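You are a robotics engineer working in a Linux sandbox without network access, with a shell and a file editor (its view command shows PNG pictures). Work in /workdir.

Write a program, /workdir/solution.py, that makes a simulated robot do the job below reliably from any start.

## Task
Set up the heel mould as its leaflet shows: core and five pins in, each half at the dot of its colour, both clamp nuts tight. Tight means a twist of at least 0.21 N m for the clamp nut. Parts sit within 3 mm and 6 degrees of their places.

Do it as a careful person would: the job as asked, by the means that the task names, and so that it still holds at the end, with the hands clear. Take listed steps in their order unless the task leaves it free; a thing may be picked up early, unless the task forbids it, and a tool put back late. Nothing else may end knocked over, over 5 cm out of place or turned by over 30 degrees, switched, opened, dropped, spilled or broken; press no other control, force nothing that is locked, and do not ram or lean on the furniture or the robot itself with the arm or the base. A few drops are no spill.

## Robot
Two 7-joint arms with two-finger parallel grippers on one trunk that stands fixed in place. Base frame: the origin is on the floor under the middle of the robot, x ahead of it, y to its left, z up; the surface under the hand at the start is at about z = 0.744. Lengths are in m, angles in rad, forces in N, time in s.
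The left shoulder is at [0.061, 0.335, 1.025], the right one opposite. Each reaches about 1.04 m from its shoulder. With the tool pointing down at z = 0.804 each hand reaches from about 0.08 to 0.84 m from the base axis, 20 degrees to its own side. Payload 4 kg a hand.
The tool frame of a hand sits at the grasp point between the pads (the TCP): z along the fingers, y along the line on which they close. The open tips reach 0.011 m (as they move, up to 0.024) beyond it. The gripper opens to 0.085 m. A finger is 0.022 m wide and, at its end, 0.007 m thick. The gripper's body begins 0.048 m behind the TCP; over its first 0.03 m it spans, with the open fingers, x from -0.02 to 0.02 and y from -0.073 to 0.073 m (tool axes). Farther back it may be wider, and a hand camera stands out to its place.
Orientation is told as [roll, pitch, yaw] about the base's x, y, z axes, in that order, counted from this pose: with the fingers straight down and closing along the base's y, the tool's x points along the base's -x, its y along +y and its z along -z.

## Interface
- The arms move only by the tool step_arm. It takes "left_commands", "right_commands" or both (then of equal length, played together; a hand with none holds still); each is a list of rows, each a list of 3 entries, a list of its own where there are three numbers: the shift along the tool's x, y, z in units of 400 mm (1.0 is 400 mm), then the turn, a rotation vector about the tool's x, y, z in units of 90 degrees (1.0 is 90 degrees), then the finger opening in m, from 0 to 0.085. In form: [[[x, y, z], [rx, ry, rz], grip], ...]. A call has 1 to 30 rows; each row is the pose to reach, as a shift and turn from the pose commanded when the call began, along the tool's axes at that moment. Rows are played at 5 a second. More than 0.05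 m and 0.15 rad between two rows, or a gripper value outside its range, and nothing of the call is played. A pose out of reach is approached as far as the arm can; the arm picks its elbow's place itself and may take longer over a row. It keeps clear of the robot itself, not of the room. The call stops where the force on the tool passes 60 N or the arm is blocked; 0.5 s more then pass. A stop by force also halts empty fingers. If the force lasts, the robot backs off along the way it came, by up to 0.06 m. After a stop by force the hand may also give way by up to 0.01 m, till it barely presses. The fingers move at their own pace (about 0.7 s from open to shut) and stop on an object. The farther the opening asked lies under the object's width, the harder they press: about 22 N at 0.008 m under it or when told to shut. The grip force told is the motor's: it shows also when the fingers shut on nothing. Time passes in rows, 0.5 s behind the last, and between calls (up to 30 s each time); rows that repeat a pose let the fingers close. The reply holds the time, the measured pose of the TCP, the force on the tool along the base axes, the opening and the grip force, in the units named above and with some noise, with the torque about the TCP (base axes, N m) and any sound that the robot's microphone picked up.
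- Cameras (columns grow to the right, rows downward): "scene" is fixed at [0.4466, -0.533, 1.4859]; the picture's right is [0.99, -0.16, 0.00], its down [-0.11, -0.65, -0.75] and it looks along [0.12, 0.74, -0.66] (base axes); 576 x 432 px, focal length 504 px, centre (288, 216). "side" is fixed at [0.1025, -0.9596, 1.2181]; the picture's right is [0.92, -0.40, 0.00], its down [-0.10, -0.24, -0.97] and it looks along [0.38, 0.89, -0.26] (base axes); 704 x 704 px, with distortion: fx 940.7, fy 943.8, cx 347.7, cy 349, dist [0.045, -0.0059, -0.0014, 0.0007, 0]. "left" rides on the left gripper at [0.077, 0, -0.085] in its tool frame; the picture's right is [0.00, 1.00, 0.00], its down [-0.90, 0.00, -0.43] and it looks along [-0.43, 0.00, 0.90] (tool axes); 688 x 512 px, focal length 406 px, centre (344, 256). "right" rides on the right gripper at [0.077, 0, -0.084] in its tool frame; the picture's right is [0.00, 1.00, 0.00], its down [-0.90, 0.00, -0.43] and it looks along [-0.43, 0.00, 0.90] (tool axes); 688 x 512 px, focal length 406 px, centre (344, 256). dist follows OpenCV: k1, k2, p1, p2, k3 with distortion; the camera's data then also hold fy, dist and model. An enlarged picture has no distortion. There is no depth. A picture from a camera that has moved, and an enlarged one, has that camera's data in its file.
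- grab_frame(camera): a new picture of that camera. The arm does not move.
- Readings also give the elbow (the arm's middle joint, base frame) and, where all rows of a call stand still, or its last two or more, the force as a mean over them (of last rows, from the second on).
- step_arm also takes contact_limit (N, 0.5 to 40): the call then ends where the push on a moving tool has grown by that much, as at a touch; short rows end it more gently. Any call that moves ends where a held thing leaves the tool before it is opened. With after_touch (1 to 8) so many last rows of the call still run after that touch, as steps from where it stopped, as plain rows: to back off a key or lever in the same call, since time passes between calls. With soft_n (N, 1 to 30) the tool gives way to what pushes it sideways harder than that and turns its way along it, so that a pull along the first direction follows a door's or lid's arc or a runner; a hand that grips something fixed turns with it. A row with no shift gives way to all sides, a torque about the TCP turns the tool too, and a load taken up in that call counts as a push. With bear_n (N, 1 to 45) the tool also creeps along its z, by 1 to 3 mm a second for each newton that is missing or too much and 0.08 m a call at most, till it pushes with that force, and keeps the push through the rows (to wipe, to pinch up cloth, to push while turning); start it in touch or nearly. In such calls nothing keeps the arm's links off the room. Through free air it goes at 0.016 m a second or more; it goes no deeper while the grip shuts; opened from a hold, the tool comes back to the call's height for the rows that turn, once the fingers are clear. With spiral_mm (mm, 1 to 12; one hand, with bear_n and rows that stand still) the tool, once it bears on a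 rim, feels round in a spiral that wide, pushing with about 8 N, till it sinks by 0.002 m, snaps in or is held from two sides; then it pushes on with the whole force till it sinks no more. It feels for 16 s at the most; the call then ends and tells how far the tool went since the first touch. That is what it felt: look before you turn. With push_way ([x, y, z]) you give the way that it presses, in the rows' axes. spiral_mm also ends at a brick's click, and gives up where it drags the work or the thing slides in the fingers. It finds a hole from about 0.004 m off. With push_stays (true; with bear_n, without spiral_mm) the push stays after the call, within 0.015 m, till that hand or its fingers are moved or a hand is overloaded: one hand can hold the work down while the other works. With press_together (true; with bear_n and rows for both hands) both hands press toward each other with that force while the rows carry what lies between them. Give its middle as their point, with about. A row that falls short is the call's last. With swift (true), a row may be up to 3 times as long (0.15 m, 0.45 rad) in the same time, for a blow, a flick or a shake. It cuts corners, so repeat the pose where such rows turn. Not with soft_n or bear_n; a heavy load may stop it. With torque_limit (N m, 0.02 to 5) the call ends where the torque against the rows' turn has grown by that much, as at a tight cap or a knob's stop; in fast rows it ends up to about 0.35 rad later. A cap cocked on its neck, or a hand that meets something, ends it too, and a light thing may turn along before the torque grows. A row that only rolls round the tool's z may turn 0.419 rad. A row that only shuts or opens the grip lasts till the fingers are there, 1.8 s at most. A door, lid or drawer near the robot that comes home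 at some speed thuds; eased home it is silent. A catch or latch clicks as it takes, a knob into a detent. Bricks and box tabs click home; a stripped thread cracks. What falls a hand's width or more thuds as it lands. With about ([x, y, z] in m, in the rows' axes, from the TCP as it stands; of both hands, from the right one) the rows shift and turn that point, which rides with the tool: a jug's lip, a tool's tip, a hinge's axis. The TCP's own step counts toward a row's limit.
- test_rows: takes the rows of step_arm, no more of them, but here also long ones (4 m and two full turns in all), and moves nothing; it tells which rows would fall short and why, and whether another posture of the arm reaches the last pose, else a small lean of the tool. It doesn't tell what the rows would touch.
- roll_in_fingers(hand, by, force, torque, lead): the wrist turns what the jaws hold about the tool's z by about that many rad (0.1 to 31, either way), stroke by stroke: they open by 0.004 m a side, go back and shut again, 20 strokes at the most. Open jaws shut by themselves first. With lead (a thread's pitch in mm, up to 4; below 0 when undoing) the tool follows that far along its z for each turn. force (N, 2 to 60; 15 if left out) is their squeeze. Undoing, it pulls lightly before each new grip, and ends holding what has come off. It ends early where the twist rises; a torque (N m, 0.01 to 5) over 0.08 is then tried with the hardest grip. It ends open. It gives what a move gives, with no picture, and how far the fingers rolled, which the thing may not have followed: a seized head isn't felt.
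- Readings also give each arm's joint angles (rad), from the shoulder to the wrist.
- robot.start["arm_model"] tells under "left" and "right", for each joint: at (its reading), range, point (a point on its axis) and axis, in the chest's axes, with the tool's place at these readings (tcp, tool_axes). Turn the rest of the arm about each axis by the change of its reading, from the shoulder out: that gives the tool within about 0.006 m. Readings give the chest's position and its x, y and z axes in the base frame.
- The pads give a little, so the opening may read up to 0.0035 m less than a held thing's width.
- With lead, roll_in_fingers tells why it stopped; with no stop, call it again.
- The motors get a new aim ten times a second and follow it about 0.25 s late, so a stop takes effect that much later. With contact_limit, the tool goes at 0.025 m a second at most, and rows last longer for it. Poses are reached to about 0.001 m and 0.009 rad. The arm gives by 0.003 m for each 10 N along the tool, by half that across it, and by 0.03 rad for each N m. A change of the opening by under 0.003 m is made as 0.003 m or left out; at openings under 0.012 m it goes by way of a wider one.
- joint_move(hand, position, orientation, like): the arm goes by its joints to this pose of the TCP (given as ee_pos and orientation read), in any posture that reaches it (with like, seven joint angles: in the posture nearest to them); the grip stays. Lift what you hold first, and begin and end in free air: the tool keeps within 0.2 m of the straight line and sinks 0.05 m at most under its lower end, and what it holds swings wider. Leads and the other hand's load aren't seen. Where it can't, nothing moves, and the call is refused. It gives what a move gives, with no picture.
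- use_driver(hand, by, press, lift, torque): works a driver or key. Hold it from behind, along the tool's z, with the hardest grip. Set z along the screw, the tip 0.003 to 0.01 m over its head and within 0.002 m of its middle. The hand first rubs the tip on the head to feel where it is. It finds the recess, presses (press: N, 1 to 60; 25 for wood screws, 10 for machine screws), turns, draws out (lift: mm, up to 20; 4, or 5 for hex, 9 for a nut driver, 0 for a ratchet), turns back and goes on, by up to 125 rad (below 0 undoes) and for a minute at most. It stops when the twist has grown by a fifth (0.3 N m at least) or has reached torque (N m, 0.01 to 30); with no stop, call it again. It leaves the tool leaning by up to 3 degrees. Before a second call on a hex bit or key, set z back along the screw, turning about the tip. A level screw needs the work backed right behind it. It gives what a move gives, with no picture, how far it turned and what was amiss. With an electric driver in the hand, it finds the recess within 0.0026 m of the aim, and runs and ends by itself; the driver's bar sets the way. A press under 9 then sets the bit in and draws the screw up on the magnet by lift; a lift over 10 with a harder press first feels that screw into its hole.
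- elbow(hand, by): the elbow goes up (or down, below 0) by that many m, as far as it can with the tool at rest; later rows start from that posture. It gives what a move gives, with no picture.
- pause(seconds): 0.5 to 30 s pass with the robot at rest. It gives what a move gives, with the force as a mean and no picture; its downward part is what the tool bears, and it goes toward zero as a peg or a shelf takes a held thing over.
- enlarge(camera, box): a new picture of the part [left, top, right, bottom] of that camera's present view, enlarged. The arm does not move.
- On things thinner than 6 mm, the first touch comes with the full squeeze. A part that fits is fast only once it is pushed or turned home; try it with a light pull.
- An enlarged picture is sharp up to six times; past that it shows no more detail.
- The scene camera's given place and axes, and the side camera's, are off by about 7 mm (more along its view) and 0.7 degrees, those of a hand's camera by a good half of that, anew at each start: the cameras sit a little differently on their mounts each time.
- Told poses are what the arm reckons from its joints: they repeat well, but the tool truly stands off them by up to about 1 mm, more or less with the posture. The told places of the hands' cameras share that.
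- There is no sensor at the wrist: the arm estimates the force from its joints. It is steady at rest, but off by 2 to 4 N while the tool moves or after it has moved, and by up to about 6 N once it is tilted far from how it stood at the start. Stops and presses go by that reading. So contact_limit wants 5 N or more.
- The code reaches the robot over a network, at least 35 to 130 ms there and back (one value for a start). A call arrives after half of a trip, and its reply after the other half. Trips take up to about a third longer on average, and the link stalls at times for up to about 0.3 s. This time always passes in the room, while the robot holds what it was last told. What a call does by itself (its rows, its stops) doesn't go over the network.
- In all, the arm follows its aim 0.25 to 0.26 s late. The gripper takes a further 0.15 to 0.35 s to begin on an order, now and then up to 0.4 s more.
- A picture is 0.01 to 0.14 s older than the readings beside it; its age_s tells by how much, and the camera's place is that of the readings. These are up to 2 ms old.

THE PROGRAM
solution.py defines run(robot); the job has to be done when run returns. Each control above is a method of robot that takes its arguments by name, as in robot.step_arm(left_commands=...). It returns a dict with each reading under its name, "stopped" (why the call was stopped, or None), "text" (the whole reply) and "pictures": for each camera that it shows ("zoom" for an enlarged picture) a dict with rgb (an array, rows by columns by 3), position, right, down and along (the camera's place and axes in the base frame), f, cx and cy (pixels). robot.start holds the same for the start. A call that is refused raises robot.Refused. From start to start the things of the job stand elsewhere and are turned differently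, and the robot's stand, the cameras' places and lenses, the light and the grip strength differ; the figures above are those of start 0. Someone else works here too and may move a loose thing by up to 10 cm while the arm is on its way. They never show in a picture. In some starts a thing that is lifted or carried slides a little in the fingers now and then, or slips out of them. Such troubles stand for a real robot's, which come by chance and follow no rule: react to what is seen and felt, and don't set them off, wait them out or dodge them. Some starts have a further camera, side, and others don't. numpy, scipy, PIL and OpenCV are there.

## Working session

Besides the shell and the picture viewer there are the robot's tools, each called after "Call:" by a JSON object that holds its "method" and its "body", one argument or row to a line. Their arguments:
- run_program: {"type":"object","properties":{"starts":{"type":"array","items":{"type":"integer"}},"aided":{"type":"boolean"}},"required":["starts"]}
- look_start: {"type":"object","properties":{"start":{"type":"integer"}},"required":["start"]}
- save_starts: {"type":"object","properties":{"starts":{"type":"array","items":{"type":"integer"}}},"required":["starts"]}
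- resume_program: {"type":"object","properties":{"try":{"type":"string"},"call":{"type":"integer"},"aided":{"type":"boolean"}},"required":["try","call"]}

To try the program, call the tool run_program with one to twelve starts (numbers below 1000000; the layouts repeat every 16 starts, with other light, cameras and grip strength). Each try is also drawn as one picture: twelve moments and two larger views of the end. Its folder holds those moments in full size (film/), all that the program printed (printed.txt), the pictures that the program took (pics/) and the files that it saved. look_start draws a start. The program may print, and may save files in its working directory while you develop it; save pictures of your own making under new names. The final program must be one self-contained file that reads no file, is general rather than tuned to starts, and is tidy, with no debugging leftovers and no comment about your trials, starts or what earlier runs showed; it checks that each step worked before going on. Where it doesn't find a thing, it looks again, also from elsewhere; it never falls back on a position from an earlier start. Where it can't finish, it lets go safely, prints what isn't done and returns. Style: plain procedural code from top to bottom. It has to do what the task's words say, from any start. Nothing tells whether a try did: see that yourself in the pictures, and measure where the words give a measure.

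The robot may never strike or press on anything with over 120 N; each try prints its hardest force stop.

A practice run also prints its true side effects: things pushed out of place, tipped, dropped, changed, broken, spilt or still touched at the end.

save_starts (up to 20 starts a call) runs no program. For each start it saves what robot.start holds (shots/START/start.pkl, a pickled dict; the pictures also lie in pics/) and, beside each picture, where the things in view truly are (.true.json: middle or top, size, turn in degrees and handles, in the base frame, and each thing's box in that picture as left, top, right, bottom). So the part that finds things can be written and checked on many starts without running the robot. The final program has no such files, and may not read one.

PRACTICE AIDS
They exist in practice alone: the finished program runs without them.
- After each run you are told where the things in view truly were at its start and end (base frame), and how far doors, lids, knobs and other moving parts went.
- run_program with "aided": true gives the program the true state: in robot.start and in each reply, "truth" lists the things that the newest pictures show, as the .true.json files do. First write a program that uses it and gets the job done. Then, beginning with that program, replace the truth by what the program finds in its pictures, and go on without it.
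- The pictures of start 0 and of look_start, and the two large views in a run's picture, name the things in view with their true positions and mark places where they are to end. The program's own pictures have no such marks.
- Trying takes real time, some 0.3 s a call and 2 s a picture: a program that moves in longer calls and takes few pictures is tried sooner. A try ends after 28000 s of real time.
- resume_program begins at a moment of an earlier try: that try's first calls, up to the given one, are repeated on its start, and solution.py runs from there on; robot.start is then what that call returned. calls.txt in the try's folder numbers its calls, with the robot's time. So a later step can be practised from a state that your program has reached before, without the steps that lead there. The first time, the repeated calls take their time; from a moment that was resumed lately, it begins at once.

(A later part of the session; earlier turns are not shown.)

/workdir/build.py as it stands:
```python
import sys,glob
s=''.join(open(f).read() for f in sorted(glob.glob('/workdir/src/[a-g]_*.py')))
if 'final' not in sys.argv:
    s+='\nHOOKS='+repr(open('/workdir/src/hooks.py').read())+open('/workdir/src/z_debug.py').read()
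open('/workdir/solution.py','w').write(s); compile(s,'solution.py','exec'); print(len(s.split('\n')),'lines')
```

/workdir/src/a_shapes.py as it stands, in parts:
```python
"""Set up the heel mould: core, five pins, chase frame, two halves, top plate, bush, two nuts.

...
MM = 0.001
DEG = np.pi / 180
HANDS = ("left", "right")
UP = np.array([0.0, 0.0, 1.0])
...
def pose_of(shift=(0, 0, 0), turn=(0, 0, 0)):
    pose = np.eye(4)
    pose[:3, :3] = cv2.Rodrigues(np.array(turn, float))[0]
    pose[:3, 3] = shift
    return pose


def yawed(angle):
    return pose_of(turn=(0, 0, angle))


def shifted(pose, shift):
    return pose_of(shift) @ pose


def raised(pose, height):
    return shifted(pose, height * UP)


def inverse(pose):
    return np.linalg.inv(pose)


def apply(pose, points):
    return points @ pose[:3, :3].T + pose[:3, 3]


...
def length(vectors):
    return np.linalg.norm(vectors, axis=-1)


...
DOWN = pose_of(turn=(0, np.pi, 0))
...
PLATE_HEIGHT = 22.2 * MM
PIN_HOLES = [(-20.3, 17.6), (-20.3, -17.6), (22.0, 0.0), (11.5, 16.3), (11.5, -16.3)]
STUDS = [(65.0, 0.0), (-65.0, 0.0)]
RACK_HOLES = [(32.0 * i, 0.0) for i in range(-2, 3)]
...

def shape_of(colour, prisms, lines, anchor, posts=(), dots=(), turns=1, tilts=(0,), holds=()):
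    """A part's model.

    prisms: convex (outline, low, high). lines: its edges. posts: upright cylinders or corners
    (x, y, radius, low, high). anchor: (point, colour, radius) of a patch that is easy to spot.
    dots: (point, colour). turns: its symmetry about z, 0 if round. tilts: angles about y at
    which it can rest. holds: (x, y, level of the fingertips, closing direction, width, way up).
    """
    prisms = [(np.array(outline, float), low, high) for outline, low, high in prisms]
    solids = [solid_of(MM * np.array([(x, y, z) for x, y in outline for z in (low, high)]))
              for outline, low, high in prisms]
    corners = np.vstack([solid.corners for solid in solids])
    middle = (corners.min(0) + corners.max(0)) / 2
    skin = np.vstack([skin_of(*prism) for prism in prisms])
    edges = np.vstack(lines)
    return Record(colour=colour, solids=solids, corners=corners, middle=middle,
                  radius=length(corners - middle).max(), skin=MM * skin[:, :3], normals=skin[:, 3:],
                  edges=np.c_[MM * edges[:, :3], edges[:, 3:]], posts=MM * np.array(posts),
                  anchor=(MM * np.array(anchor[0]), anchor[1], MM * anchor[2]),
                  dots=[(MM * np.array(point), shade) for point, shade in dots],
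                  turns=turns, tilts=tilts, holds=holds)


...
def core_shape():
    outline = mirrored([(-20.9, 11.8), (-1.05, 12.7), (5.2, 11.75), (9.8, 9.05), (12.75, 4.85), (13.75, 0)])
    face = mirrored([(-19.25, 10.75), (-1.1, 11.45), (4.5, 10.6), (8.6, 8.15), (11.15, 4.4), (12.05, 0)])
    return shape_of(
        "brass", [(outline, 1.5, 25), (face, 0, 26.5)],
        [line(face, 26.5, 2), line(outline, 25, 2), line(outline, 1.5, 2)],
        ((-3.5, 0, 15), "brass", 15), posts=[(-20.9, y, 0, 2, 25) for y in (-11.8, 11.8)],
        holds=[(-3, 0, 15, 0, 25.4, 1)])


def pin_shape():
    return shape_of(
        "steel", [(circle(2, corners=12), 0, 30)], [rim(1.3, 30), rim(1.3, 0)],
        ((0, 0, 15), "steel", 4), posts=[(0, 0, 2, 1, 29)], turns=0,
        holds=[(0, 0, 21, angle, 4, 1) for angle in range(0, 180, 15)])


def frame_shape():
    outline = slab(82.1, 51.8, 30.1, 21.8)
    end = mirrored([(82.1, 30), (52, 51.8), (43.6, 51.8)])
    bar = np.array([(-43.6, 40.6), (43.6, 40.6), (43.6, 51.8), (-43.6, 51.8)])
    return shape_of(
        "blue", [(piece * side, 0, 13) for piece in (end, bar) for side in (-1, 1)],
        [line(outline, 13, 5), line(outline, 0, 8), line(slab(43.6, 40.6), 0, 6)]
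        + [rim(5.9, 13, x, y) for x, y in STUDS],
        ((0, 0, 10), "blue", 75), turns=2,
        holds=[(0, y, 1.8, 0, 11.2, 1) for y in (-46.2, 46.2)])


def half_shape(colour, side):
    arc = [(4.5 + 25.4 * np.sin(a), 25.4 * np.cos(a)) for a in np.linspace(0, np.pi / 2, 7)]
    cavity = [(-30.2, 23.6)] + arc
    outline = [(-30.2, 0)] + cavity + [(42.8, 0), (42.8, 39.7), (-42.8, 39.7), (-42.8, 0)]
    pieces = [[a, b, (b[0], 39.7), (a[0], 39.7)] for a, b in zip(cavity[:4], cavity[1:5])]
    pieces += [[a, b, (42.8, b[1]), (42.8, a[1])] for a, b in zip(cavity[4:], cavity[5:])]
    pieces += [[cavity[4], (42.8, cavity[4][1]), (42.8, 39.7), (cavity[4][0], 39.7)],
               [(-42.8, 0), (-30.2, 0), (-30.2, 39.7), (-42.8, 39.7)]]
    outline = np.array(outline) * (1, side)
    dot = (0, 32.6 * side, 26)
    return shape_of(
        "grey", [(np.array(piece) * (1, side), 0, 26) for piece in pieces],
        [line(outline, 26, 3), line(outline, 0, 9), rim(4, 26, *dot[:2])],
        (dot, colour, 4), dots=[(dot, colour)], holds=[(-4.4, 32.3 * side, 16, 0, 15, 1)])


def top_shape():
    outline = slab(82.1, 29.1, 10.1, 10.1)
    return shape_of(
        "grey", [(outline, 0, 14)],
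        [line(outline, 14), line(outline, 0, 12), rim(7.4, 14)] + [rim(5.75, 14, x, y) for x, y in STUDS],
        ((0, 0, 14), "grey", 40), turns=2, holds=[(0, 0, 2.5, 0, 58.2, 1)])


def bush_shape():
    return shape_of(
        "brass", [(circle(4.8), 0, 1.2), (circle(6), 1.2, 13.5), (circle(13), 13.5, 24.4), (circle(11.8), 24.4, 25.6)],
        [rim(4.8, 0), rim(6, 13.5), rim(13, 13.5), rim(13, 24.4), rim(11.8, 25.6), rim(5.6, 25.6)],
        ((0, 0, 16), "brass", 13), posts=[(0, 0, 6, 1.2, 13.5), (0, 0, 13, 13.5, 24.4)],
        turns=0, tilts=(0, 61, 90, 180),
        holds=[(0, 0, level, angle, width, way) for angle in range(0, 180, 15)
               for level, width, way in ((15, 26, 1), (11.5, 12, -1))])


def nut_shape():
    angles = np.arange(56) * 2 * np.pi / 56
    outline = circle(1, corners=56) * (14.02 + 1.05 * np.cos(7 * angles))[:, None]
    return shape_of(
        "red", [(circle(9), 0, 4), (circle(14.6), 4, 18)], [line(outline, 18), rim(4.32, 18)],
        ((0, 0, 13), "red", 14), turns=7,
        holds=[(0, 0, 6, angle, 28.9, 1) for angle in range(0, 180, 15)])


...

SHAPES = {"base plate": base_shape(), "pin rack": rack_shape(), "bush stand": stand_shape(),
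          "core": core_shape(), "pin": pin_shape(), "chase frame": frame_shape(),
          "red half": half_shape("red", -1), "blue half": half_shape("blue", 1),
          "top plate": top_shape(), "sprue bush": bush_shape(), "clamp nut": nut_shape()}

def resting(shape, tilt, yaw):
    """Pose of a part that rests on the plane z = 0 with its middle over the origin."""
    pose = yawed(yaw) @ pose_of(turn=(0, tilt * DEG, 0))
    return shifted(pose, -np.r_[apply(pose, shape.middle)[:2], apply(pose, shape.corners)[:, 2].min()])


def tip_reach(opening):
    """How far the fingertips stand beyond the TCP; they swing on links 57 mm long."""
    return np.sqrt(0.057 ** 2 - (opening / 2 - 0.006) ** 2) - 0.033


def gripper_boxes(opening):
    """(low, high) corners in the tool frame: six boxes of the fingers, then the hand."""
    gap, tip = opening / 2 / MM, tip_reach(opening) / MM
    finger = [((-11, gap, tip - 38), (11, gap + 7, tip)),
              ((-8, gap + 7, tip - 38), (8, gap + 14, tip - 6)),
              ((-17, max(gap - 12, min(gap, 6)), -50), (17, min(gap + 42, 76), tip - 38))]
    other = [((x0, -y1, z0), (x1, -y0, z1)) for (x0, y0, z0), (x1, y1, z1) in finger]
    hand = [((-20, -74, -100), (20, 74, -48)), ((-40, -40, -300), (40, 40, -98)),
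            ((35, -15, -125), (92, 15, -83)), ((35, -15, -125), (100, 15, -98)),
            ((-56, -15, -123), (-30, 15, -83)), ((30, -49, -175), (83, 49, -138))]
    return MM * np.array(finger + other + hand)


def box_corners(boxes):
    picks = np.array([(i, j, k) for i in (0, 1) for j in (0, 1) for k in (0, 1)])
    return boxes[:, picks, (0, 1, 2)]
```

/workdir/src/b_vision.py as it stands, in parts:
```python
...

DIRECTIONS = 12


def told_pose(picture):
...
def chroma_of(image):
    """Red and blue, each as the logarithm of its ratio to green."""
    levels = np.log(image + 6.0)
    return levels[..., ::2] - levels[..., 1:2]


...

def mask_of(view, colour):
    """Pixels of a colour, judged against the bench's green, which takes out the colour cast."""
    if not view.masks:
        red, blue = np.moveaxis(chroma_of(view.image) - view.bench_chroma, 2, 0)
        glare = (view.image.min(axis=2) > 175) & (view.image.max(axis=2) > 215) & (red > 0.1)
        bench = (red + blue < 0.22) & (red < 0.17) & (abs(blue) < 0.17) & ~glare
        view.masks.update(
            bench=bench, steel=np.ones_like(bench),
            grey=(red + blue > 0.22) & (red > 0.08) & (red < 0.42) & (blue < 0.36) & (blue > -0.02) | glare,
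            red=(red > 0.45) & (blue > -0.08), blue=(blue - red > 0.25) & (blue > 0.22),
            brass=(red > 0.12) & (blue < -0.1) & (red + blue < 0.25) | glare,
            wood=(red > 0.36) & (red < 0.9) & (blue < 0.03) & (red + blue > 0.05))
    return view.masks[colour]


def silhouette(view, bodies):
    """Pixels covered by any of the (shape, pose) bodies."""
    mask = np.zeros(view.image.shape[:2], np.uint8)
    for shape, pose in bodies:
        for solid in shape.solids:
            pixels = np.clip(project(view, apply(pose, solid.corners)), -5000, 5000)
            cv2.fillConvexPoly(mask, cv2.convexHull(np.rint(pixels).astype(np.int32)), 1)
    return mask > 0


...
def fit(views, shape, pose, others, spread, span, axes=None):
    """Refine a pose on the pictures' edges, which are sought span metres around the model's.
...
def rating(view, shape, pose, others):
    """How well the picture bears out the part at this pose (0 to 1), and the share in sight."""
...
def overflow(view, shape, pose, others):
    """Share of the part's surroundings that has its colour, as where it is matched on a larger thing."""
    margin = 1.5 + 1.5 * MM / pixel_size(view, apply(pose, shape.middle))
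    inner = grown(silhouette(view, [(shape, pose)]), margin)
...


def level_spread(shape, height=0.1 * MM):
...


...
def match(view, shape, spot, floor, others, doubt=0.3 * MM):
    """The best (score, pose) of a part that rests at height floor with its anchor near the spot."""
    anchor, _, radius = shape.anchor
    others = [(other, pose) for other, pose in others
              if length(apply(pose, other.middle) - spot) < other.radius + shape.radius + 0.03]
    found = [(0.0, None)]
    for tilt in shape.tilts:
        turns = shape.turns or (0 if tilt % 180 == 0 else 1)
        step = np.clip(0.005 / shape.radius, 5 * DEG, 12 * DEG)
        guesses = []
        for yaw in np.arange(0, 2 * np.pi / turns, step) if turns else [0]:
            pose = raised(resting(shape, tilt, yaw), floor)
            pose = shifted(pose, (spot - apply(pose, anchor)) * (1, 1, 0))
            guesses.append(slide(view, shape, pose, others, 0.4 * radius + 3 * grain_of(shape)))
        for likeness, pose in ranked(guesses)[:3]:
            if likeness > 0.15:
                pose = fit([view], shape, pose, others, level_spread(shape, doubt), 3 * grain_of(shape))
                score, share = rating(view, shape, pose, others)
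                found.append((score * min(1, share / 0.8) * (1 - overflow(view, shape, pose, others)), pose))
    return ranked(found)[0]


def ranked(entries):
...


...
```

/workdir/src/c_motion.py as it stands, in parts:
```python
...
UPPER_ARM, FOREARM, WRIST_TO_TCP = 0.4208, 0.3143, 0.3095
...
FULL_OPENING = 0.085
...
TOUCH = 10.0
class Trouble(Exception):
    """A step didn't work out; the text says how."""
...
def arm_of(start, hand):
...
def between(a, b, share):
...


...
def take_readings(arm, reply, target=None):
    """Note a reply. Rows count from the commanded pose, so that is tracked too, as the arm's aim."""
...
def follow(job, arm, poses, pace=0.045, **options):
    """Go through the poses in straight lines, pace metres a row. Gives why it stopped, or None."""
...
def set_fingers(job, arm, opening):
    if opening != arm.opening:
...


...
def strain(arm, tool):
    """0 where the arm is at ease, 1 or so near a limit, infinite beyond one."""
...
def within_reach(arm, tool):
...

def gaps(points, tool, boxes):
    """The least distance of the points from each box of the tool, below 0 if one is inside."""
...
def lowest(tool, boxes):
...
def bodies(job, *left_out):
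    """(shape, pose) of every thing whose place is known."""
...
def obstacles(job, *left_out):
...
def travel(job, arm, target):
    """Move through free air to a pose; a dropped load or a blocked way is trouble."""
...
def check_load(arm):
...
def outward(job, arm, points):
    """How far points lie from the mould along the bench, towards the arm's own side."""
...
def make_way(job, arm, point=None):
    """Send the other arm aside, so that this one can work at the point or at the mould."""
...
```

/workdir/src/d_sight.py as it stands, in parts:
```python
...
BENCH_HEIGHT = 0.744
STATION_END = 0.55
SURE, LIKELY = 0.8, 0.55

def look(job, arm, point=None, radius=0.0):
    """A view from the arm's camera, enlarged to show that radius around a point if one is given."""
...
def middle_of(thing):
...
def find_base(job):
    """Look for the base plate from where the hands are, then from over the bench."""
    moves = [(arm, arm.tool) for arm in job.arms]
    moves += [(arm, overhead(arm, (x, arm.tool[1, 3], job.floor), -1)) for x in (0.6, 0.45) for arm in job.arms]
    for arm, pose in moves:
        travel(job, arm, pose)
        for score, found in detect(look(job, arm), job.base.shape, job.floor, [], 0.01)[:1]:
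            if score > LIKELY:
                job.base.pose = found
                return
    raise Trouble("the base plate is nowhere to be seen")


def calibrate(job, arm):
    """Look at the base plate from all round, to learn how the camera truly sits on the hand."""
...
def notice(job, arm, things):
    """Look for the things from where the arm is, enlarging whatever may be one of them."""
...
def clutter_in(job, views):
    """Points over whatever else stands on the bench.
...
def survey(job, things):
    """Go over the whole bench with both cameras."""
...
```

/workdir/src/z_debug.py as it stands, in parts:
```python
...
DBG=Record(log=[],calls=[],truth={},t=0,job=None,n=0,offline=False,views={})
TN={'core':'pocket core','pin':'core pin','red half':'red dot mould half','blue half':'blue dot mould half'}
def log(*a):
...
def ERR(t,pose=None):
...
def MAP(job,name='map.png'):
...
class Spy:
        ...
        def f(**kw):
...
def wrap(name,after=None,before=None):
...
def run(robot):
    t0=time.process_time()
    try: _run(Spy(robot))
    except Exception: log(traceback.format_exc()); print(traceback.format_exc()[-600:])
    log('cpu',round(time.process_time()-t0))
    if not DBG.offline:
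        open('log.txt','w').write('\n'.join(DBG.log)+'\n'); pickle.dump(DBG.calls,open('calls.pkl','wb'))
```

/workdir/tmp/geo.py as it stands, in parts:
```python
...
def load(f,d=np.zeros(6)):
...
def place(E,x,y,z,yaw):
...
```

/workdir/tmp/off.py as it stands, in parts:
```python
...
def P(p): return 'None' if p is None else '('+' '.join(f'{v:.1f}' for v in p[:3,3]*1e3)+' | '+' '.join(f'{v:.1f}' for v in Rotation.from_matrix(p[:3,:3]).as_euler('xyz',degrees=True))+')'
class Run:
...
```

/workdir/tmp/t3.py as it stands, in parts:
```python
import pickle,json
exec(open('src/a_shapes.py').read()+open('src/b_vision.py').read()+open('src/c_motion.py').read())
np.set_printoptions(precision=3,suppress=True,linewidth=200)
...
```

View /workdir/tmp/a.png

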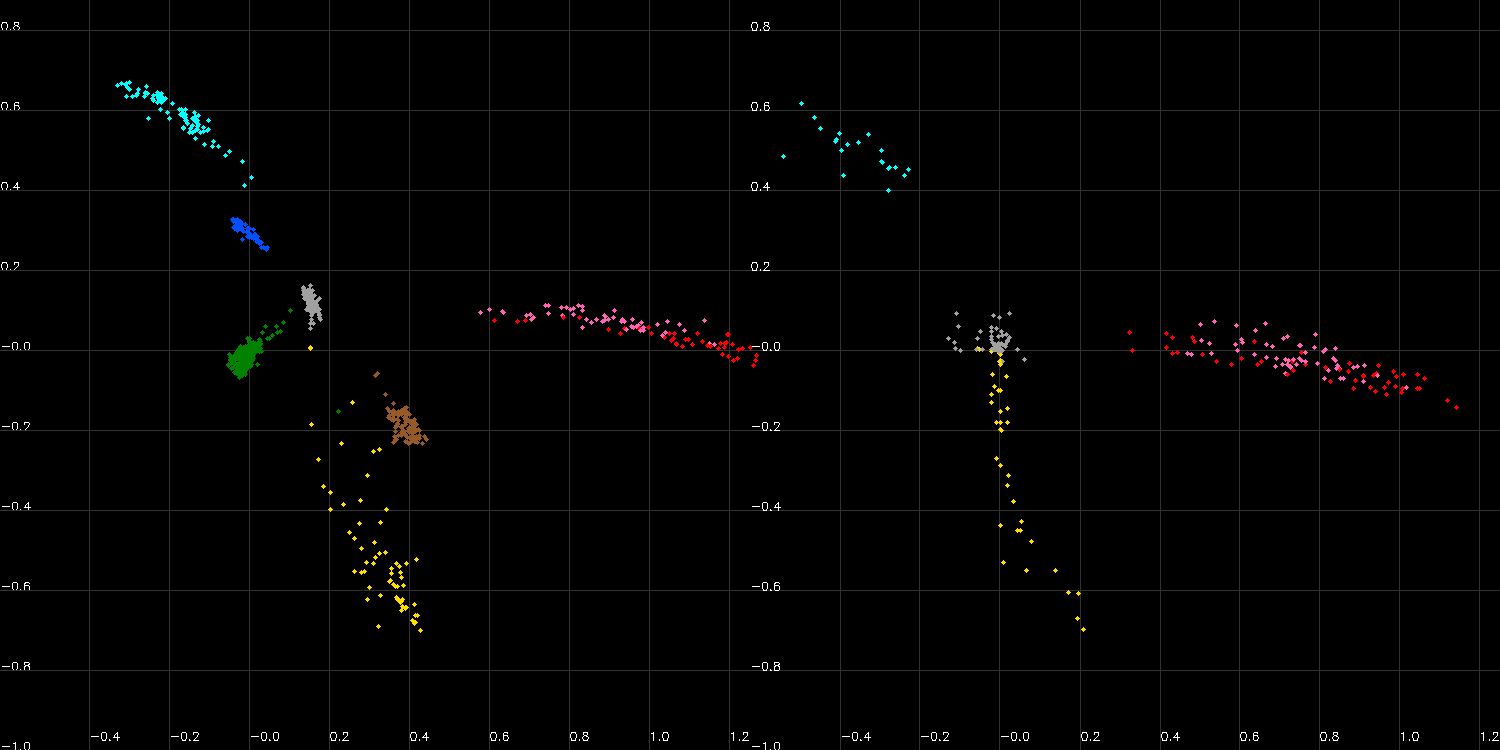

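```bash
cd /workdir && export OMP_NUM_THREADS=1 OPENBLAS_NUM_THREADS=1 && python3 - <<'EOF'
s=open('src/b_vision.py').read()
a=s.index('def mask_of'); b=s.index('def silhouette')
s=s[:a]+'''def mask_of(view, colour):
    """Pixels of a colour, judged against the bench's green to take out the colour cast, which glare lacks."""
    if not view.masks:
        glare = np.clip((view.image[..., 1:2] - 220) / 30, 0, 1)
        red, blue = np.moveaxis(chroma_of(view.image) - (1 - glare) * view.bench_chroma - glare * BENCH_CHROMA, 2, 0)
        purple, warm = red + blue, red - blue
        view.masks.update(
            bench=(purple < 0.15) & (warm > -0.14) & (warm < 0.18), steel=np.ones(red.shape, bool),
            grey=(purple > 0.15) & (warm > -0.12) & (warm < 0.22),
            red=(red > 0.38) & (purple > 0.42), blue=(warm < -0.12) & (blue > 0.17),
            brass=(warm > 0.2) & (purple < 0.12) | (glare[..., 0] > 0.6) & (red < 0.38),
            wood=(red > 0.27) & (blue < -0.02) & (purple > 0.06) & (purple < 0.42))
    return view.masks[colour]


'''+s[b:]
s=s.replace("DIRECTIONS = 12\n","DIRECTIONS = 12\nBENCH_CHROMA = np.float32([-0.155, -0.12])\n")
s=s.replace('''                found.append((score * min(1, share / 0.8) * (1 - overflow(view, shape, pose, others)), pose))''','''                score *= min(1, share / 0.8) * (1 - overflow(view, shape, pose, others) ** 2)
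                found.append((score, pose))''')
open('src/b_vision.py','w').write(s)
s=open('src/a_shapes.py').read()
s=s.replace("holds: (x, y, level of the fingertips, closing direction, width, way up).","holds: the ways to grip it.")
s=s.replace('''def shape_of(''','''def tip_reach(opening):
    """How far the fingertips stand beyond the TCP; they swing on links 57 mm long."""
    return np.sqrt(0.057 ** 2 - (opening / 2 - 0.006) ** 2) - 0.033


def holds_at(x, y, level, width, leans=(0, 6, 12, 20, 30), flips=(0, 180), side=DOWN):
    """Grips that close along the part's y, leaning about that line, with the fingertips down to a level."""
    holds = []
    for flip in flips:
        for lean in sorted({way * lean for lean in leans for way in (-1, 1)}):
            corner = -np.copysign(MM, lean)
            offset = np.interp(abs(lean), (0, 10, 20, 30), (11, 8, 5, 4))
            tool = (pose_of(MM * np.array([x, y, level])) @ yawed(flip * DEG) @ side
                    @ pose_of((corner * offset, 0, 0), (0, lean * DEG, 0))
                    @ pose_of((-corner * 11, 0, -tip_reach(width * MM))))
            holds.append(Record(tool=tool, width=width * MM))
    return holds


def shape_of(''')
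a=s.rindex('def tip_reach'); b=s.index('def gripper_boxes'); s=s[:a]+s[b:]
s=s.replace("holds=[(-3, 0, 15, 0, 25.4, 1)]","holds=holds_at(-3, 0, 15, 25.4)")
s=s.replace("holds=[(0, 0, 21, angle, 4, 1) for angle in range(0, 180, 15)]","holds=holds_at(0, 0, 21, 4, flips=(0,))")
s=s.replace("holds=[(0, y, 1.8, 0, 11.2, 1) for y in (-46.2, 46.2)]","holds=holds_at(0, 46.2, 2, 11.2, leans=(0, 6, 12, 20))")
s=s.replace("holds=[(-4.4, 32.3 * side, 16, 0, 15, 1)]","holds=holds_at(-4.4, 32.3 * side, 15.5, 15)")
s=s.replace("holds=[(0, 0, 2.5, 0, 58.2, 1)]","holds=holds_at(0, 0, 2.5, 58.2, leans=(0, 6, 12, 20))")
s=s.replace('''holds=[(0, 0, level, angle, width, way) for angle in range(0, 180, 15)
               for level, width, way in ((15, 26, 1), (11.5, 12, -1))]''','''holds=holds_at(0, 0, 15, 26, (0, 10, 20, 30, 45), (0,)) + holds_at(0, 0, 24, 26, (45,), (0,), np.eye(4))''')
s=s.replace("holds=[(0, 0, 6, angle, 28.9, 1) for angle in range(0, 180, 15)]","holds=holds_at(0, 0, 6, 28.9, flips=(0,))")
open('src/a_shapes.py','w').write(s)
s=open('src/d_sight.py').read()
s=s.replace("SURE, LIKELY = 0.8, 0.55","SURE, LIKELY = 0.78, 0.55")
s+='''

def fill_rack(job):
    """The pins that are still in the rack stand in its holes."""
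    for thing in job.things:
        if thing.slot is not None:
            thing.pose = None if job.rack.pose is None else job.rack.pose @ pose_of(MM * np.r_[thing.slot, 5])


def views_of_mould(job, point, radius):
    """Both cameras' views of a place at the mould, each set right by the base plate that it shows."""
    views = [look(job, arm, point, 0.085) for arm in job.arms]
    hands = [(view.fingers, view.tool) for view in views]
    for i, arm in enumerate(job.arms):
        seen = fit([views[i]], job.base.shape, job.base.pose, bodies(job, job.base) + hands,
                   [0.7 * MM] * 3 + [0.001] * 3, 2 * MM)
        if radius < 0.03:
            views[i] = look(job, arm, point, radius + 0.015)
        views[i].pose = job.base.pose @ inverse(seen) @ views[i].pose
    return views, hands


def joint_rating(views, shape, pose, others):
    scores, shares = np.transpose([rating(view, shape, pose, others) for view in views])
    return scores @ shares / max(shares.sum(), 0.3)
'''
open('src/d_sight.py','w').write(s)
EOF
cat > src/e_plan.py <<'EOF'


# ---------------------------------------------------------------- choosing a grip

HOVER = 0.055


def opening_for(hold):
    return hold.width + 9 * MM


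def twins(shape, pose):
    """The poses in which a part looks and fits the same; the nut's lobes count as round."""
    count = shape.turns if 0 < shape.turns < 7 else 24
    return [pose @ yawed(2 * np.pi * i / count) for i in range(count)]


def effort(job, arm, tool, rise):
    """The cost of having the tool at a pose and of rising from it; infinite where the arm can't."""
    out = outward(job, arm, apply(tool, np.array([[0, 0, 0], [0, 0, -WRIST_TO_TCP]])))
    if abs(tool[2, 1]) > 0.15 or tool[2, 2] > -0.2 or out.min() < -0.15 or out.max() > STATION_END - 0.06:
        return np.inf
    watched_from = (np.cos(112 * DEG), -arm.side * np.sin(112 * DEG))
    return (strain(arm, tool) + strain(arm, raised(tool, rise)) + np.arccos(-tool[2, 2].clip(-1, 1)) / (20 * DEG)
            + 0.3 * (tool[:2, 0] @ watched_from) ** 2 + 0.15 * (1 - arm.side * tool[1, 0]))


def crowding(job, points, tool, opening):
    """The cost of having the open gripper this near to the points; infinite where it would touch."""
    boxes = gripper_boxes(opening)
    bottom = lowest(tool, boxes[:6])
    if bottom < job.floor + 0.4 * MM or lowest(tool, boxes[6:]) < job.floor + 8 * MM:
        return np.inf
    room = gaps(points[points[:, 2] > bottom - 0.4 * MM], tool, boxes)
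    room = min(room[:6].min(), room[6:].min() / 3)
    return 5 * max(1 - room / (5 * MM), 0) ** 2 if room > 0.8 * MM else np.inf


def stances(job, thing, pose, grips, rise, points):
    """For each (arm, hold) grip, the (cost, twin pose) of the best way to stand with the part at a pose."""
    points = points[length(points[:, :2] - pose[:2, 3]) < 0.15 + 2 * (points[:, 2] - job.floor)]
    poses, found = twins(thing.shape, pose), []
    for arm, hold in grips:
        best = (np.inf, None)
        for cost, twin in ranked((effort(job, arm, twin @ hold.tool, rise), twin) for twin in poses)[::-1]:
            if cost < best[0]:
                cost += crowding(job, points, twin @ hold.tool, opening_for(hold))
                best = (cost, twin) if cost < best[0] else best
        found.append(best)
    return found


def free_spots(job, thing, points):
    """A few roomy places on the bench, near the front of the mould."""
    room = cKDTree(points[:, :2]).query(job.room[:, :2])[0] - thing.shape.radius
    merit = np.minimum(room, 0.07) - 0.2 * length(job.room[:, :2] - job.base.pose[:2, 3] * (0.7, 0.5))
    spots = []
    for spot in job.room[np.argsort(-merit)][np.sort(-merit) < 0.2 - merit.max()]:
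        if len(spots) < 4 and all(length(spot - other) > 0.08 for other in spots):
            spots.append(spot)
    return spots


def plan(job, thing, step):
    """The next move for a part: straight to its place, or else to a spot where it can be gripped anew."""
    points = obstacles(job, thing)
    grips = [(arm, hold) for arm in job.arms for hold in thing.shape.holds]
    taking = stances(job, thing, thing.pose, grips, HOVER, points)
    placing = stances(job, thing, step.release, grips, step.entry[2, 3] - step.release[2, 3] + 0.012, points)
    if step.screwed:
        placing = [entry if hold.tool[2, 2] < -0.999 else (np.inf, None) for entry, (_, hold) in zip(placing, grips)]
    moves = [Record(cost=taking[i][0] + cost, grip=i, end=end, final=True) for i, (cost, end) in enumerate(placing)]
    if min(move.cost for move in moves) > 5:
        firsts, lasts = ([i for i, (cost, _) in enumerate(found) if cost < min(min(found, key=lambda e: e[0])[0] + 3, 99)]
                         for found in (taking, placing))
        for spot in free_spots(job, thing, points):
            for tilt in [tilt for tilt in thing.shape.tilts if tilt in (0, 90)]:
                for yaw in np.arange(0, 360, 30) if tilt or 0 < thing.shape.turns < 7 else [0]:
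                    rest = shifted(resting(thing.shape, tilt, yaw * DEG), spot)
                    onward = stances(job, thing, rest, [grips[i] for i in lasts], HOVER, points)
                    onward = min([cost + placing[i][0] for i, (cost, _) in zip(lasts, onward)], default=np.inf)
                    ends = stances(job, thing, rest, [grips[i] for i in firsts], HOVER, points) if onward < 99 else []
                    moves += [Record(cost=2 + taking[i][0] + cost + onward, grip=i, end=end, final=False)
                              for i, (cost, end) in zip(firsts, ends)]
    move = min(moves, key=lambda move: move.cost)
    if move.cost == np.inf:
        raise Trouble(f"there is no way to grip the {thing.name} where it is")
    (move.arm, move.hold), move.start = grips[move.grip], taking[move.grip][1]
    return move
EOF
cat > src/f_job.py <<'EOF'


# ---------------------------------------------------------------- handling the parts

def held_pose(arm):
    return arm.tool @ inverse(arm.hold)


def look_again(job, arm, thing):
    """Measure a thing's place anew from close by; it may have been moved meanwhile."""
    view, others = look(job, arm, middle_of(thing), thing.shape.radius + 0.02), bodies(job, thing)
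    pose = fit([view], thing.shape, thing.pose, others, level_spread(thing.shape), 3 * MM)
    thing.score = rating(view, thing.shape, pose, others)[0]
    if thing.score < LIKELY:
        thing.pose = None
        raise Trouble(f"the {thing.name} isn't where it was")
    thing.pose = pose


def pick(job, thing, move):
    arm, hold, thing.pose = move.arm, move.hold, move.start
    make_way(job, arm, thing.pose[:3, 3])
    set_fingers(job, arm, opening_for(hold))
    travel(job, arm, raised(thing.pose @ hold.tool, HOVER))
    look_again(job, arm, thing)
    tool = thing.pose @ hold.tool
    follow(job, arm, [raised(tool, HOVER - 0.015), tool], 0.004, contact_limit=TOUCH)
    if arm.tool[2, 3] > tool[2, 3] + 2.5 * MM:
        raise Trouble(f"something is in the fingers' way at the {thing.name}")
    set_fingers(job, arm, 0.0)
    if not -min(4 * MM, hold.width / 2) < arm.width - hold.width < 3 * MM:
        set_fingers(job, arm, opening_for(hold))
        raise Trouble(f"the fingers didn't get the {thing.name}")
    arm.load, arm.hold, arm.gripped = thing, inverse(thing.pose) @ arm.tool, arm.width
    thing.slot = None
    follow(job, arm, [raised(arm.aim, 0.03)], 0.008)
    check_load(arm)


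def let_go(job, arm, hold):
    set_fingers(job, arm, opening_for(hold))
    arm.load.pose, arm.load = held_pose(arm), None
    follow(job, arm, [raised(arm.aim, 0.02), within_reach(arm, raised(arm.aim, HOVER))], 0.012)


def measure_load(job, arm):
    """See how the part really sits in the fingers."""
    thing = arm.load
    thing.pose = held_pose(arm)
    views, hands = views_of_mould(job, middle_of(thing), thing.shape.radius)
    others = bodies(job, thing) + hands
    pads = arm.tool @ pose_of((0, 0, tip_reach(arm.width) - 5 * MM))
    thing.pose = fit(views, thing.shape, thing.pose, others, [2 * MM, MM, 2 * MM, 0.01, 0.05, 0.02], 2.5 * MM, pads)
    thing.score = joint_rating(views, thing.shape, thing.pose, others)
    arm.hold = inverse(thing.pose) @ arm.tool


def steer(job, arm, target):
    """Bring the load to a pose as closely as the arm's small steps allow."""
    for _ in range(4):
        follow(job, arm, [target @ arm.hold], 0.003, contact_limit=TOUCH)
        check_load(arm)
        if length((held_pose(arm) - target)[:2, 3]) < 0.6 * MM:
            return


def lower(job, arm, target, beyond):
    """Lower the load until it bears on something, by up to so much beyond a pose. Gives what is missing."""
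    follow(job, arm, [raised(target, -beyond) @ arm.hold], 0.0015, contact_limit=TOUCH)
    check_load(arm)
    return held_pose(arm)[2, 3] - target[2, 3]


def set_down(job, move):
    make_way(job, move.arm, move.end[:3, 3])
    travel(job, move.arm, raised(move.end, 0.02) @ move.arm.hold)
    lower(job, move.arm, move.end, MM)
    let_go(job, move.arm, move.hold)


def screw_down(job, arm):
    for _ in range(8):
        reply = take_readings(arm, job.robot.roll_in_fingers(hand=arm.hand, by=31, force=15, torque=0.3, lead=1.25))
        if "twist" in reply["text"]:
            break


def put_in(job, move, step):
    arm = move.arm
    entry = raised(move.end, step.entry[2, 3] - step.release[2, 3])
    make_way(job, arm)
    travel(job, arm, raised(entry, 0.012) @ arm.hold)
    for _ in range(3):
        measure_load(job, arm)
        steer(job, arm, raised(entry, 2.5 * MM))
        if lower(job, arm, move.end, step.beyond) < 1.5 * MM:
            break
        follow(job, arm, [raised(entry, 0.008) @ arm.hold], 0.005)
    else:
        raise Trouble(f"the {arm.load.name} won't go in")
    if step.screwed:
        screw_down(job, arm)
    let_go(job, arm, move.hold)


def press(job, arm, thing, goal):
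    """Push a part home with the shut fingertips. Gives how far it still stands above its place."""
    top = apply(goal, thing.shape.middle + (thing.shape.corners[:, 2].max() - thing.shape.middle[2]) * UP)
    set_fingers(job, arm, 0.0)
    tips = apply(arm.aim, np.array([-min(7 * MM, abs(arm.aim[2, 0]) * 0.05) * np.sign(arm.aim[2, 0]), 2 * MM, tip_reach(0)]))
    tool = shifted(arm.aim, top - tips)
    follow(job, arm, [raised(tool, 0.014)], 0.015)
    follow(job, arm, [raised(tool, -0.005)], 0.002, contact_limit=TOUCH)
    height = arm.tool[2, 3] - tool[2, 3]
    follow(job, arm, [within_reach(arm, raised(tool, HOVER))], 0.02)
    return height


def inspect(job, thing, goal):
    """See where a part that was put in has ended."""
    thing.pose = goal
    views, hands = views_of_mould(job, middle_of(thing), thing.shape.radius)
    others = bodies(job, thing) + hands
    thing.pose = fit(views, thing.shape, goal, others, [MM, MM, 2 * MM, 0.02, 0.02, 0.02], 2.5 * MM)
    thing.score = joint_rating(views, thing.shape, thing.pose, others)


def do_step(job, step):
    thing = next(thing for thing in job.things if thing.name == step.name and not thing.seated)
    for _ in range(3):
        move = plan(job, thing, step)
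        pick(job, thing, move)
        if move.final:
            break
        set_down(job, move)
        thing.score = 0
        set_fingers(job, move.arm, FULL_OPENING)
        travel(job, move.arm, raised(move.arm.aim, 0.1))
        notice(job, move.arm, [thing])
    put_in(job, move, step)
    goal = raised(move.end, step.goal[2, 3] - step.release[2, 3])
    if step.name == "pin":
        press(job, move.arm, thing, goal)
    inspect(job, thing, goal)
    thing.pose, thing.seated = goal, True


# ---------------------------------------------------------------- the job

def thing_of(name, slot=None):
    return Record(name=name, shape=SHAPES[name], pose=None, score=0.0, slot=slot, seated=False)


def steps_at(mould):
    """The leaflet's steps. Heights in mm: where the part ends, where it enters, where it is let go."""
    rows = [("core", (0, 0), -12, 0, -12), *[("pin", hole, -12, 0, -4.5) for hole in PIN_HOLES],
            ("chase frame", (0, 0), 0, 54, 0), ("red half", (0, -0.5), 0, 14, 0), ("blue half", (0, 0.9), 0, 26, 0),
            ("top plate", (0, 0), 26, 54, 26), ("sprue bush", (0, 0), 26.5, 40, 26.5),
            *[("clamp nut", stud, 40, 54, 52) for stud in STUDS]]
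    return [Record(name=name, screwed=name == "clamp nut", beyond=0 if name == "pin" else 3 * MM,
                   **{key: mould @ pose_of(MM * np.r_[place, height])
                      for key, height in zip(("goal", "entry", "release"), heights)})
            for name, place, *heights in rows]


def run(robot):
    base, rack = thing_of("base plate"), thing_of("pin rack")
    loose = [rack] + [thing_of(n) for n in ("chase frame","red half","blue half","top plate","bush stand","clamp nut","clamp nut","sprue bush","core")]
    job = Record(robot=robot, arms=[arm_of(robot.start, hand) for hand in HANDS], base=base, rack=rack, things=[base]+loose+[thing_of("pin",h) for h in RACK_HOLES], floor=BENCH_HEIGHT, clutter=np.zeros((0,3)))
    find_base(job)
    poses=[]
    for arm in job.arms:
        make_way(job, arm, base.pose[:3,3]-(0,0.12*arm.side,0))
        poses.append(calibrate(job, arm))
    base.pose=between(*poses,0.5); job.floor=base.pose[2,3]-PLATE_HEIGHT
    job.clutter,job.room=clutter_in(job,survey(job,loose))
    fill_rack(job)
    for step in steps_at(base.pose):
        do_step(job, step)
EOF
cat > src/hooks.py <<'EOF'
def SN(shape): return [n for n,s in SHAPES.items() if s is shape][0]
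def M(p): return P(inverse(DBG.job.base.pose)@p)
def _s(r,mould):
    job=DBG.job
    for t in job.things: log(t.name,round(t.score,2),P(t.pose),ERR(t))
    if DBG.offline: return
    MAP(job); pickle.dump(Record(things=[(t.name,t.pose,t.score) for t in job.things],clutter=job.clutter,room=job.room,floor=job.floor,arms=job.arms),open('job.pkl','wb'))
wrap('steps_at',_s)
wrap('calibrate',lambda r,job,arm:log('cal',arm.hand,P(r),P(arm.correction)))
wrap('plan',lambda m,job,t,s:log('PLAN',t.name,m.arm.hand,'final' if m.final else 'RELAY',round(m.cost,1),P(m.start@m.hold.tool@DOWN),P(m.end@m.hold.tool@DOWN)))
def _b(job,arm,t): DBG.was=t.pose
wrap('look_again',lambda r,job,arm,t:log(' again',t.name,round(t.score,2),P(inverse(DBG.was)@t.pose),ERR(t)),_b)
wrap('pick',lambda r,job,t,m:log(' picked',m.arm.gripped,m.arm.width,DBG.last[m.arm.hand+'_finger_force']))
def _h(job,arm): DBG.hold=arm.hold
def _ml(r,job,arm):
    pads=pose_of((0,0,tip_reach(arm.width)-.005)); log(' load',arm.load.name,round(arm.load.score,2),P(inverse(pads)@inverse(arm.hold)@DBG.hold@pads),ERR(arm.load))
wrap('measure_load',_ml,_h)
wrap('steer',lambda r,job,arm,t:log(' steered',P(inverse(t)@held_pose(arm))))
wrap('lower',lambda r,job,arm,t,*a:log(' lowered',P(inverse(t)@held_pose(arm)),DBG.last[arm.hand+'_force']))
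wrap('press',lambda r,*a:log(' pressed',round(r*1e3,1)))
wrap('inspect',lambda r,job,t,g:log(' inspect',t.name,round(t.score,2),t.pose is not None and P(inverse(g)@t.pose),ERR(t,g)))
EOF
cat > tmp/t6.py <<'EOF'
exec(open('tmp/off.py').read())
for d in sys.argv[1:]:
    r=Run(int(d.split('/')[-1][:3]),int(d.split('start')[1])); job=r.job; job.rack=r.thing('pin rack')
    if not any(t.name=='pin' for t in job.things): job.things+=[thing_of('pin',h) for h in RACK_HOLES]; fill_rack(job)
    out=[]
    for st in steps_at(job.base.pose):
        t=next(t for t in job.things if t.name==st.name and not t.seated); t0=time.time(); o=st.name[:4]
        try:
            for k in range(3):
                if t.pose is None: break
                m=plan(job,t,st); o+=f" {m.arm.hand[0]}{np.degrees(np.arccos(min(1,abs(m.hold.tool[2,2])))):.0f}:{m.cost:.1f}"; t.pose=m.end
                if m.final: break
        except Trouble: o+=' FAIL'
        t.pose,t.seated=st.goal,True; out.append(o+(f' ({time.time()-t0:.0f}s)' if time.time()-t0>1.5 else ''))
    print(d[-8:],' | '.join(out),flush=True)
EOF
python3 build.py; python3 tmp/t6.py runs/008_*
```

```text
1310 lines
8_start0 core l0:0.5 | pin l12:1.8 | pin l12:1.6 | pin l12:1.6 | pin l6:1.4 | pin l6:1.1 | chas | red  l0:1.1 | blue l0:1.3 | top  l0:0.7 | spru FAIL | clam l0:0.4 | clam l0:0.4
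_start10 core r0:0.7 | pin r6:0.9 | pin r6:1.0 | pin r6:1.1 | pin r6:1.4 | pin r12:1.8 | chas r0:0.7 | red  | blue l0:1.7 | top  | spru r0:0.3 | clam r0:0.4 | clam r0:0.5
_start11 core l12:3.1 | pin r0:0.5 | pin r6:0.9 | pin r6:1.1 | pin r12:1.6 | pin r12:1.9 | chas r0:0.7 | red  r0:1.6 | blue FAIL | top  l12:2.5 | spru r0:0.3 | clam r0:0.3 | clam r0:0.4
8_start2 core l12:2.5 | pin r6:0.9 | pin r6:1.0 | pin r6:1.1 | pin r6:1.4 | pin r12:1.8 | chas r0:0.7 | red  l0:2.4 | blue l20:5.7 r0:1.2 | top  l20:2.5 | spru l30:3.3 | clam r0:0.2 | clam r0:0.4
8_start7 core l0:0.8 | pin r6:0.9 | pin r6:1.1 | pin r12:1.6 | pin r12:2.2 | pin l12:2.2 | chas r0:0.7 | red  l0:1.3 | blue l0:1.6 | top  l0:0.6 | spru l45:11.8 l45:4.8 | clam r0:0.3 | clam r0:0.3
8_start9 core l0:0.5 | pin l12:2.1 | pin l12:1.6 | pin l6:1.3 | pin l6:1.0 | pin l0:0.8 | chas r0:0.8 | red  l0:1.5 | blue l0:1.2 | top  l0:0.4 | spru l20:2.4 | clam r0:0.4 | clam l0:0.4
```

Call:
{"method": "run_program", "body": {
  "starts": [9],
  "aided": true
}}

```text
start 9: the program ran to its end; ended at 189 s after 109 calls; force stops 0; side effects: none; picture: runs/009_start9/film.png
truly, at the start (base frame, m): pocket core middle [0.559, 0.199, 0.763], turned -131.0 degrees; core pin middle [0.745, 0.179, 0.77], turned -76.0 degrees; core pin middle [0.753, 0.148, 0.77], turned -76.0 degrees; core pin middle [0.761, 0.117, 0.77], turned -76.0 degrees; core pin middle [0.769, 0.086, 0.77], turned -76.0 degrees; core pin middle [0.777, 0.055, 0.77], turned -76.0 degrees; chase frame middle [0.651, -0.139, 0.756], turned -74.0 degrees; red dot mould half middle [0.549, 0.295, 0.763], turned -15.0 degrees; blue dot mould half middle [0.674, 0.261, 0.763], turned -80.0 degrees; top plate middle [0.641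, 0.43, 0.757], turned -5.0 degrees; sprue bush middle [0.827, 0.14, 0.762], turned -172.0 degrees; clamp nut middle [0.479, -0.068, 0.759], turned -141.0 degrees; clamp nut middle [0.541, -0.155, 0.759], turned -127.0 degrees; red block heel middle [0.612, -0.365, 0.772], turned -74.0 degrees; red block heel middle [0.697, -0.36, 0.772], turned -106.0 degrees
truly, at the end (base frame, m): pocket core middle [0.647, 0.062, 0.773], turned -87.0 degrees; core pin middle [0.745, 0.179, 0.77], turned -76.0 degrees; core pin middle [0.753, 0.148, 0.77], turned -76.0 degrees; core pin middle [0.761, 0.117, 0.77], turned -76.0 degrees; core pin middle [0.769, 0.086, 0.77], turned -78.0 degrees; core pin middle [0.663, 0.079, 0.775], turned -87.0 degrees; chase frame middle [0.651, -0.139, 0.756], turned -74.0 degrees; red dot mould half middle [0.549, 0.295, 0.763], turned -15.0 degrees; blue dot mould half middle [0.674, 0.261, 0.763], turned -80.0 degrees; top plate middle [0.641, 0.43, 0.757], turned -5.0 degrees; sprue bush middle [0.827, 0.14, 0.762], turned -172.0 degrees; clamp nut middle [0.479, -0.068, 0.759], turned -141.0 degrees; clamp nut middle [0.541, -0.155, 0.759], turned -127.0 degrees; core pin rack middle [0.761, 0.117, 0.758], turned -76.0 degrees; bush stand middle [0.808, -0.043, 0.76], turned -86.0 degrees; mould leaflet middle [0.987, 0.134, 0.882], turned -87.0 degrees
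ck (most recent call last):
  File "solution.py", line 1305, in run
    try: _run(Spy(robot))
         ~~~~^^^^^^^^^^^^
  File "solution.py", line 1238, in run
    do_step(job, step)
    ~~~~~~~^^^^^^^^^^^
  File "solution.py", line 1191, in do_step
    pick(job, thing, move)
    ~~~~^^^^^^^^^^^^^^^^^^
  File "solution.py", line 1291, in w
    r=f(*a,**k)
  File "solution.py", line 1096, in pick
    check_load(arm)
    ~~~~~~~~~~^^^^^
  File "solution.py", line 784, in check_load
    raise Trouble(f"the {name} slipped out of the fingers")
<run_path>.Trouble: the pin slipped out of the fingers
```

```bash
cd /workdir && cat > tmp/lg.sh <<'EOF'
#!/bin/bash
# lg.sh run start [pattern-from]
sed -n "/${3:-PLAN}/,\$p" /workdir/runs/$(printf %03d $1)_start$2/log.txt | sed -e 's/the force on the tool changed by as much as was asked.*/TOUCH/' -e 's/ yaw .*//' -e 's/-0\.0\b/0/g' -e 's/\b0\.0\b/0/g' -e 's/  */ /g' | cut -c1-${4:-330}
EOF
chmod +x tmp/lg.sh; ls runs | tail -1; tmp/lg.sh 9 9
```

```text
009_start9
[59 126s] PLAN core left final 0.5 (559.2 198.3 788.4 | 0 0 -131.2) (646.8 59.9 798.4 | 0 0 -86.6)
[62 131s] again core 0.85 (-0.2 -0.6 0 | 0 0 0.1) err [0.3 0.3 0.1] tilt 0
[65 138s] picked 0.0256 0.0256 35.7
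[70 141s] load core 0.85 (-1.5 -0.4 0.5 | 0.2 0.4 -0.2) err [-0.2 -1.3 0.1] tilt 0
[73 144s] steered (0.2 -0.4 0.2 | 0.2 0 0)
[74 147s] lowered (0 -0.1 -0.6 | 0.2 0.1 0.1) [-1.0, 0.4, 4.0]
[80 151s] inspect core 0.85 (-0.4 0.3 -0.7 | -0.2 0 0) err [-0.3 -1.5 0. ] tilt 0
[80 151s] PLAN pin left final 2.1 (775.5 53.7 801.2 | 0 12.0 164.2) (661.9 79.0 813.9 | 0 12.0 153.4)
[83 157s] again pin 0.94 (0.1 -2.0 0 | 0 0 0) err [ 0.4 0.2 -0.5] tilt 0
[86 164s] picked 0.004 0.004 32.0
[91 166s] load pin 0.74 (0.5 1.3 -0.7 | 0 1.6 0) err [ 0.3 -1.3 0.2] tilt 0
[92 168s] steered (0.2 0.3 0.2 | 0.2 0 -0.1)
[93 170s] lowered (-0.1 -0.1 -0.2 | 0.2 -0.1 0) [-0.5, -0.5, 0.1]
[99 179s] pressed 0
[103 179s] inspect pin 0.77 (-0.3 -0.1 -0.3 | -0.1 0.3 0) err [ 0.3 -0.8 -0.2] tilt 1
[103 179s] PLAN pin left final 1.6 (767.6 84.8 801.2 | 0 12.0 164.2) (628.7 74.6 813.9 | 0 12.0 -71.6)
[106 182s] again pin 0.97 (0.4 -1.9 0 | 0 0 0) err [ 0.3 0.2 -0.5] tilt 0
[109 189s] < step_arm stopped in row 4 (left hand): the held thing left the tool; the commanded pose is now the measured one | stopped in row 4 (left hand): the held thing left the tool; 
[109 189s] Traceback (most recent call last):
 File "solution.py", line 1305, in run
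 try: _run(Spy(robot))
 ~~~~^^^^^^^^^^^^
 File "solution.py", line 1238, in run
 do_step(job, step)
 ~~~~~~~^^^^^^^^^^^
 File "solution.py", line 1191, in do_step
 pick(job, thing, move)
 ~~~~^^^^^^^^^^^^^^^^^^
 File "solution.py", line 1291, in w
 r=f(*a,**k)
 File "solution.py", line 1096, in pick
 check_load(arm)
 ~~~~~~~~~~^^^^^
 File "solution.py", line 784, in check_load
 raise Trouble(f"the {name} slipped out of the fingers")
<run_path>.Trouble: the pin slipped out of the fingers

[109 189s] cpu 17
```

```bash
cd /workdir && python3 tmp/calls.py 9 84 109 | cut -c1-200 | sed -n '1,3p;7,40p' | tail -12; python3 - <<'EOF'
s=open('src/f_job.py').read()
s=s.replace('''        do_step(job, step)
''','''        for attempt in range(3):
            try:
                do_step(job, step); break
            except Trouble as e:
                log('TROUBLE',e)
                thing = next(thing for thing in job.things if thing.name == step.name and not thing.seated)
                for arm in job.arms:
                    if arm.load: return
                    if arm.tool[2,3]<job.floor+0.2:
                        travel(job,arm,within_reach(arm,raised(arm.tool,job.floor+0.2-arm.tool[2,3]))); set_fingers(job,arm,0.085); thing.score=0
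                        notice(job,arm,[thing] if step.name!='pin' else [])
                log('TRUE',[(t['centre'],t['tilt']) for t in DBG.truth.get(TN.get(step.name,step.name),[])])
                if thing.pose is None: thing.seated=True; break
''')
open('src/f_job.py','w').write(s)
s=open('src/z_debug.py').read()
s=s.replace("log(traceback.format_exc()); print(traceback.format_exc()[-600:])","log('CRASH',' < '.join(f.name+':'+str(f.lineno) for f in traceback.extract_tb(sys.exc_info()[2])[::-1]),repr(sys.exc_info()[1])); print('CRASH',repr(sys.exc_info()[1]))")
open('src/z_debug.py','w').write(s)
EOF
python3 build.py
```

```text
86 step l 4  163.7 [0.7757, 0.0553, 0.8305] [0.003, 0.208, 2.868] F [0.1, 0.2, -0.7] M [-0.13, 0.13, -0.31] w 0.004 32.0 
94 step l 2  170.9 [0.6628, 0.0795, 0.8125] [0.007, 0.176, 2.679] F [-1.2, -0.3, 0.4] M [-0.05, 0.05, 0.25] w 0.0128 0.0 
95 step l 5  172.5 [0.6625, 0.0797, 0.8676] [0.007, 0.178, 2.679] F [-0.1, 0.1, 0.2] M [0.09, 0.1, -0.22] w 0.0128 0.0 
96 step l 2  173.8 [0.6626, 0.0797, 0.8675] [0.007, 0.178, 2.679] F [-0.1, 0.0, 0.3] M [0.1, 0.1, -0.23] w 0.0 29.3 
97 step l 3  175.0 [0.667, 0.0789, 0.8279] [0.007, 0.176, 2.677] F [-1.5, 0.9, 0.3] M [-0.26, -0.08, 0.04] w 0.0 28.4 
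98 step l 10 {'contac': 10.0} 177.6 [0.668, 0.0786, 0.8143] [0.007, 0.183, 2.677] F [-1.3, 0.3, 6.2] M [-0.06, -0.02, 0.06] w 0.0 29.0 
99 step l 3  178.7 [0.6649, 0.0796, 0.8636] [-0.002, 0.174, 2.677] F [-0.1, 0.8, 0.3] M [-0.07, 0.07, 0.11] w 0.0 29.4 
104 step l 2  180.5 [0.6648, 0.0793, 0.8643] [-0.002, 0.174, 2.677] F [0.5, 0.6, -0.1] M [-0.07, 0.21, 0.09] w 0.0128 0.2 
105 step l 6  182.4 [0.7686, 0.0844, 0.8566] [0.0, 0.208, 2.862] F [-0.1, -0.1, 0.3] M [0.07, -0.02, 0.02] w 0.0128 0.1 
107 step l 15 {'contac': 10.0} 186.1 [0.7677, 0.0865, 0.801] [0.0, 0.208, 2.862] F [0.3, 0.2, 1.3] M [-0.19, 0.02, 0.07] w 0.0128 0.0 
108 step l 2  187.6 [0.7676, 0.0865, 0.8012] [0.0, 0.208, 2.871] F [-0.8, 0.5, 1.6] M [-0.25, -0.09, 0.03] w 0.004 31.8 
109 step l 4  189.1 [0.7679, 0.0866, 0.8317] [0.0, 0.208, 2.871] F [-1.3, 0.3, 0.4] M [-0.1, -0.07, -0.05] w 0.0 28.3 STOP
1322 lines
```

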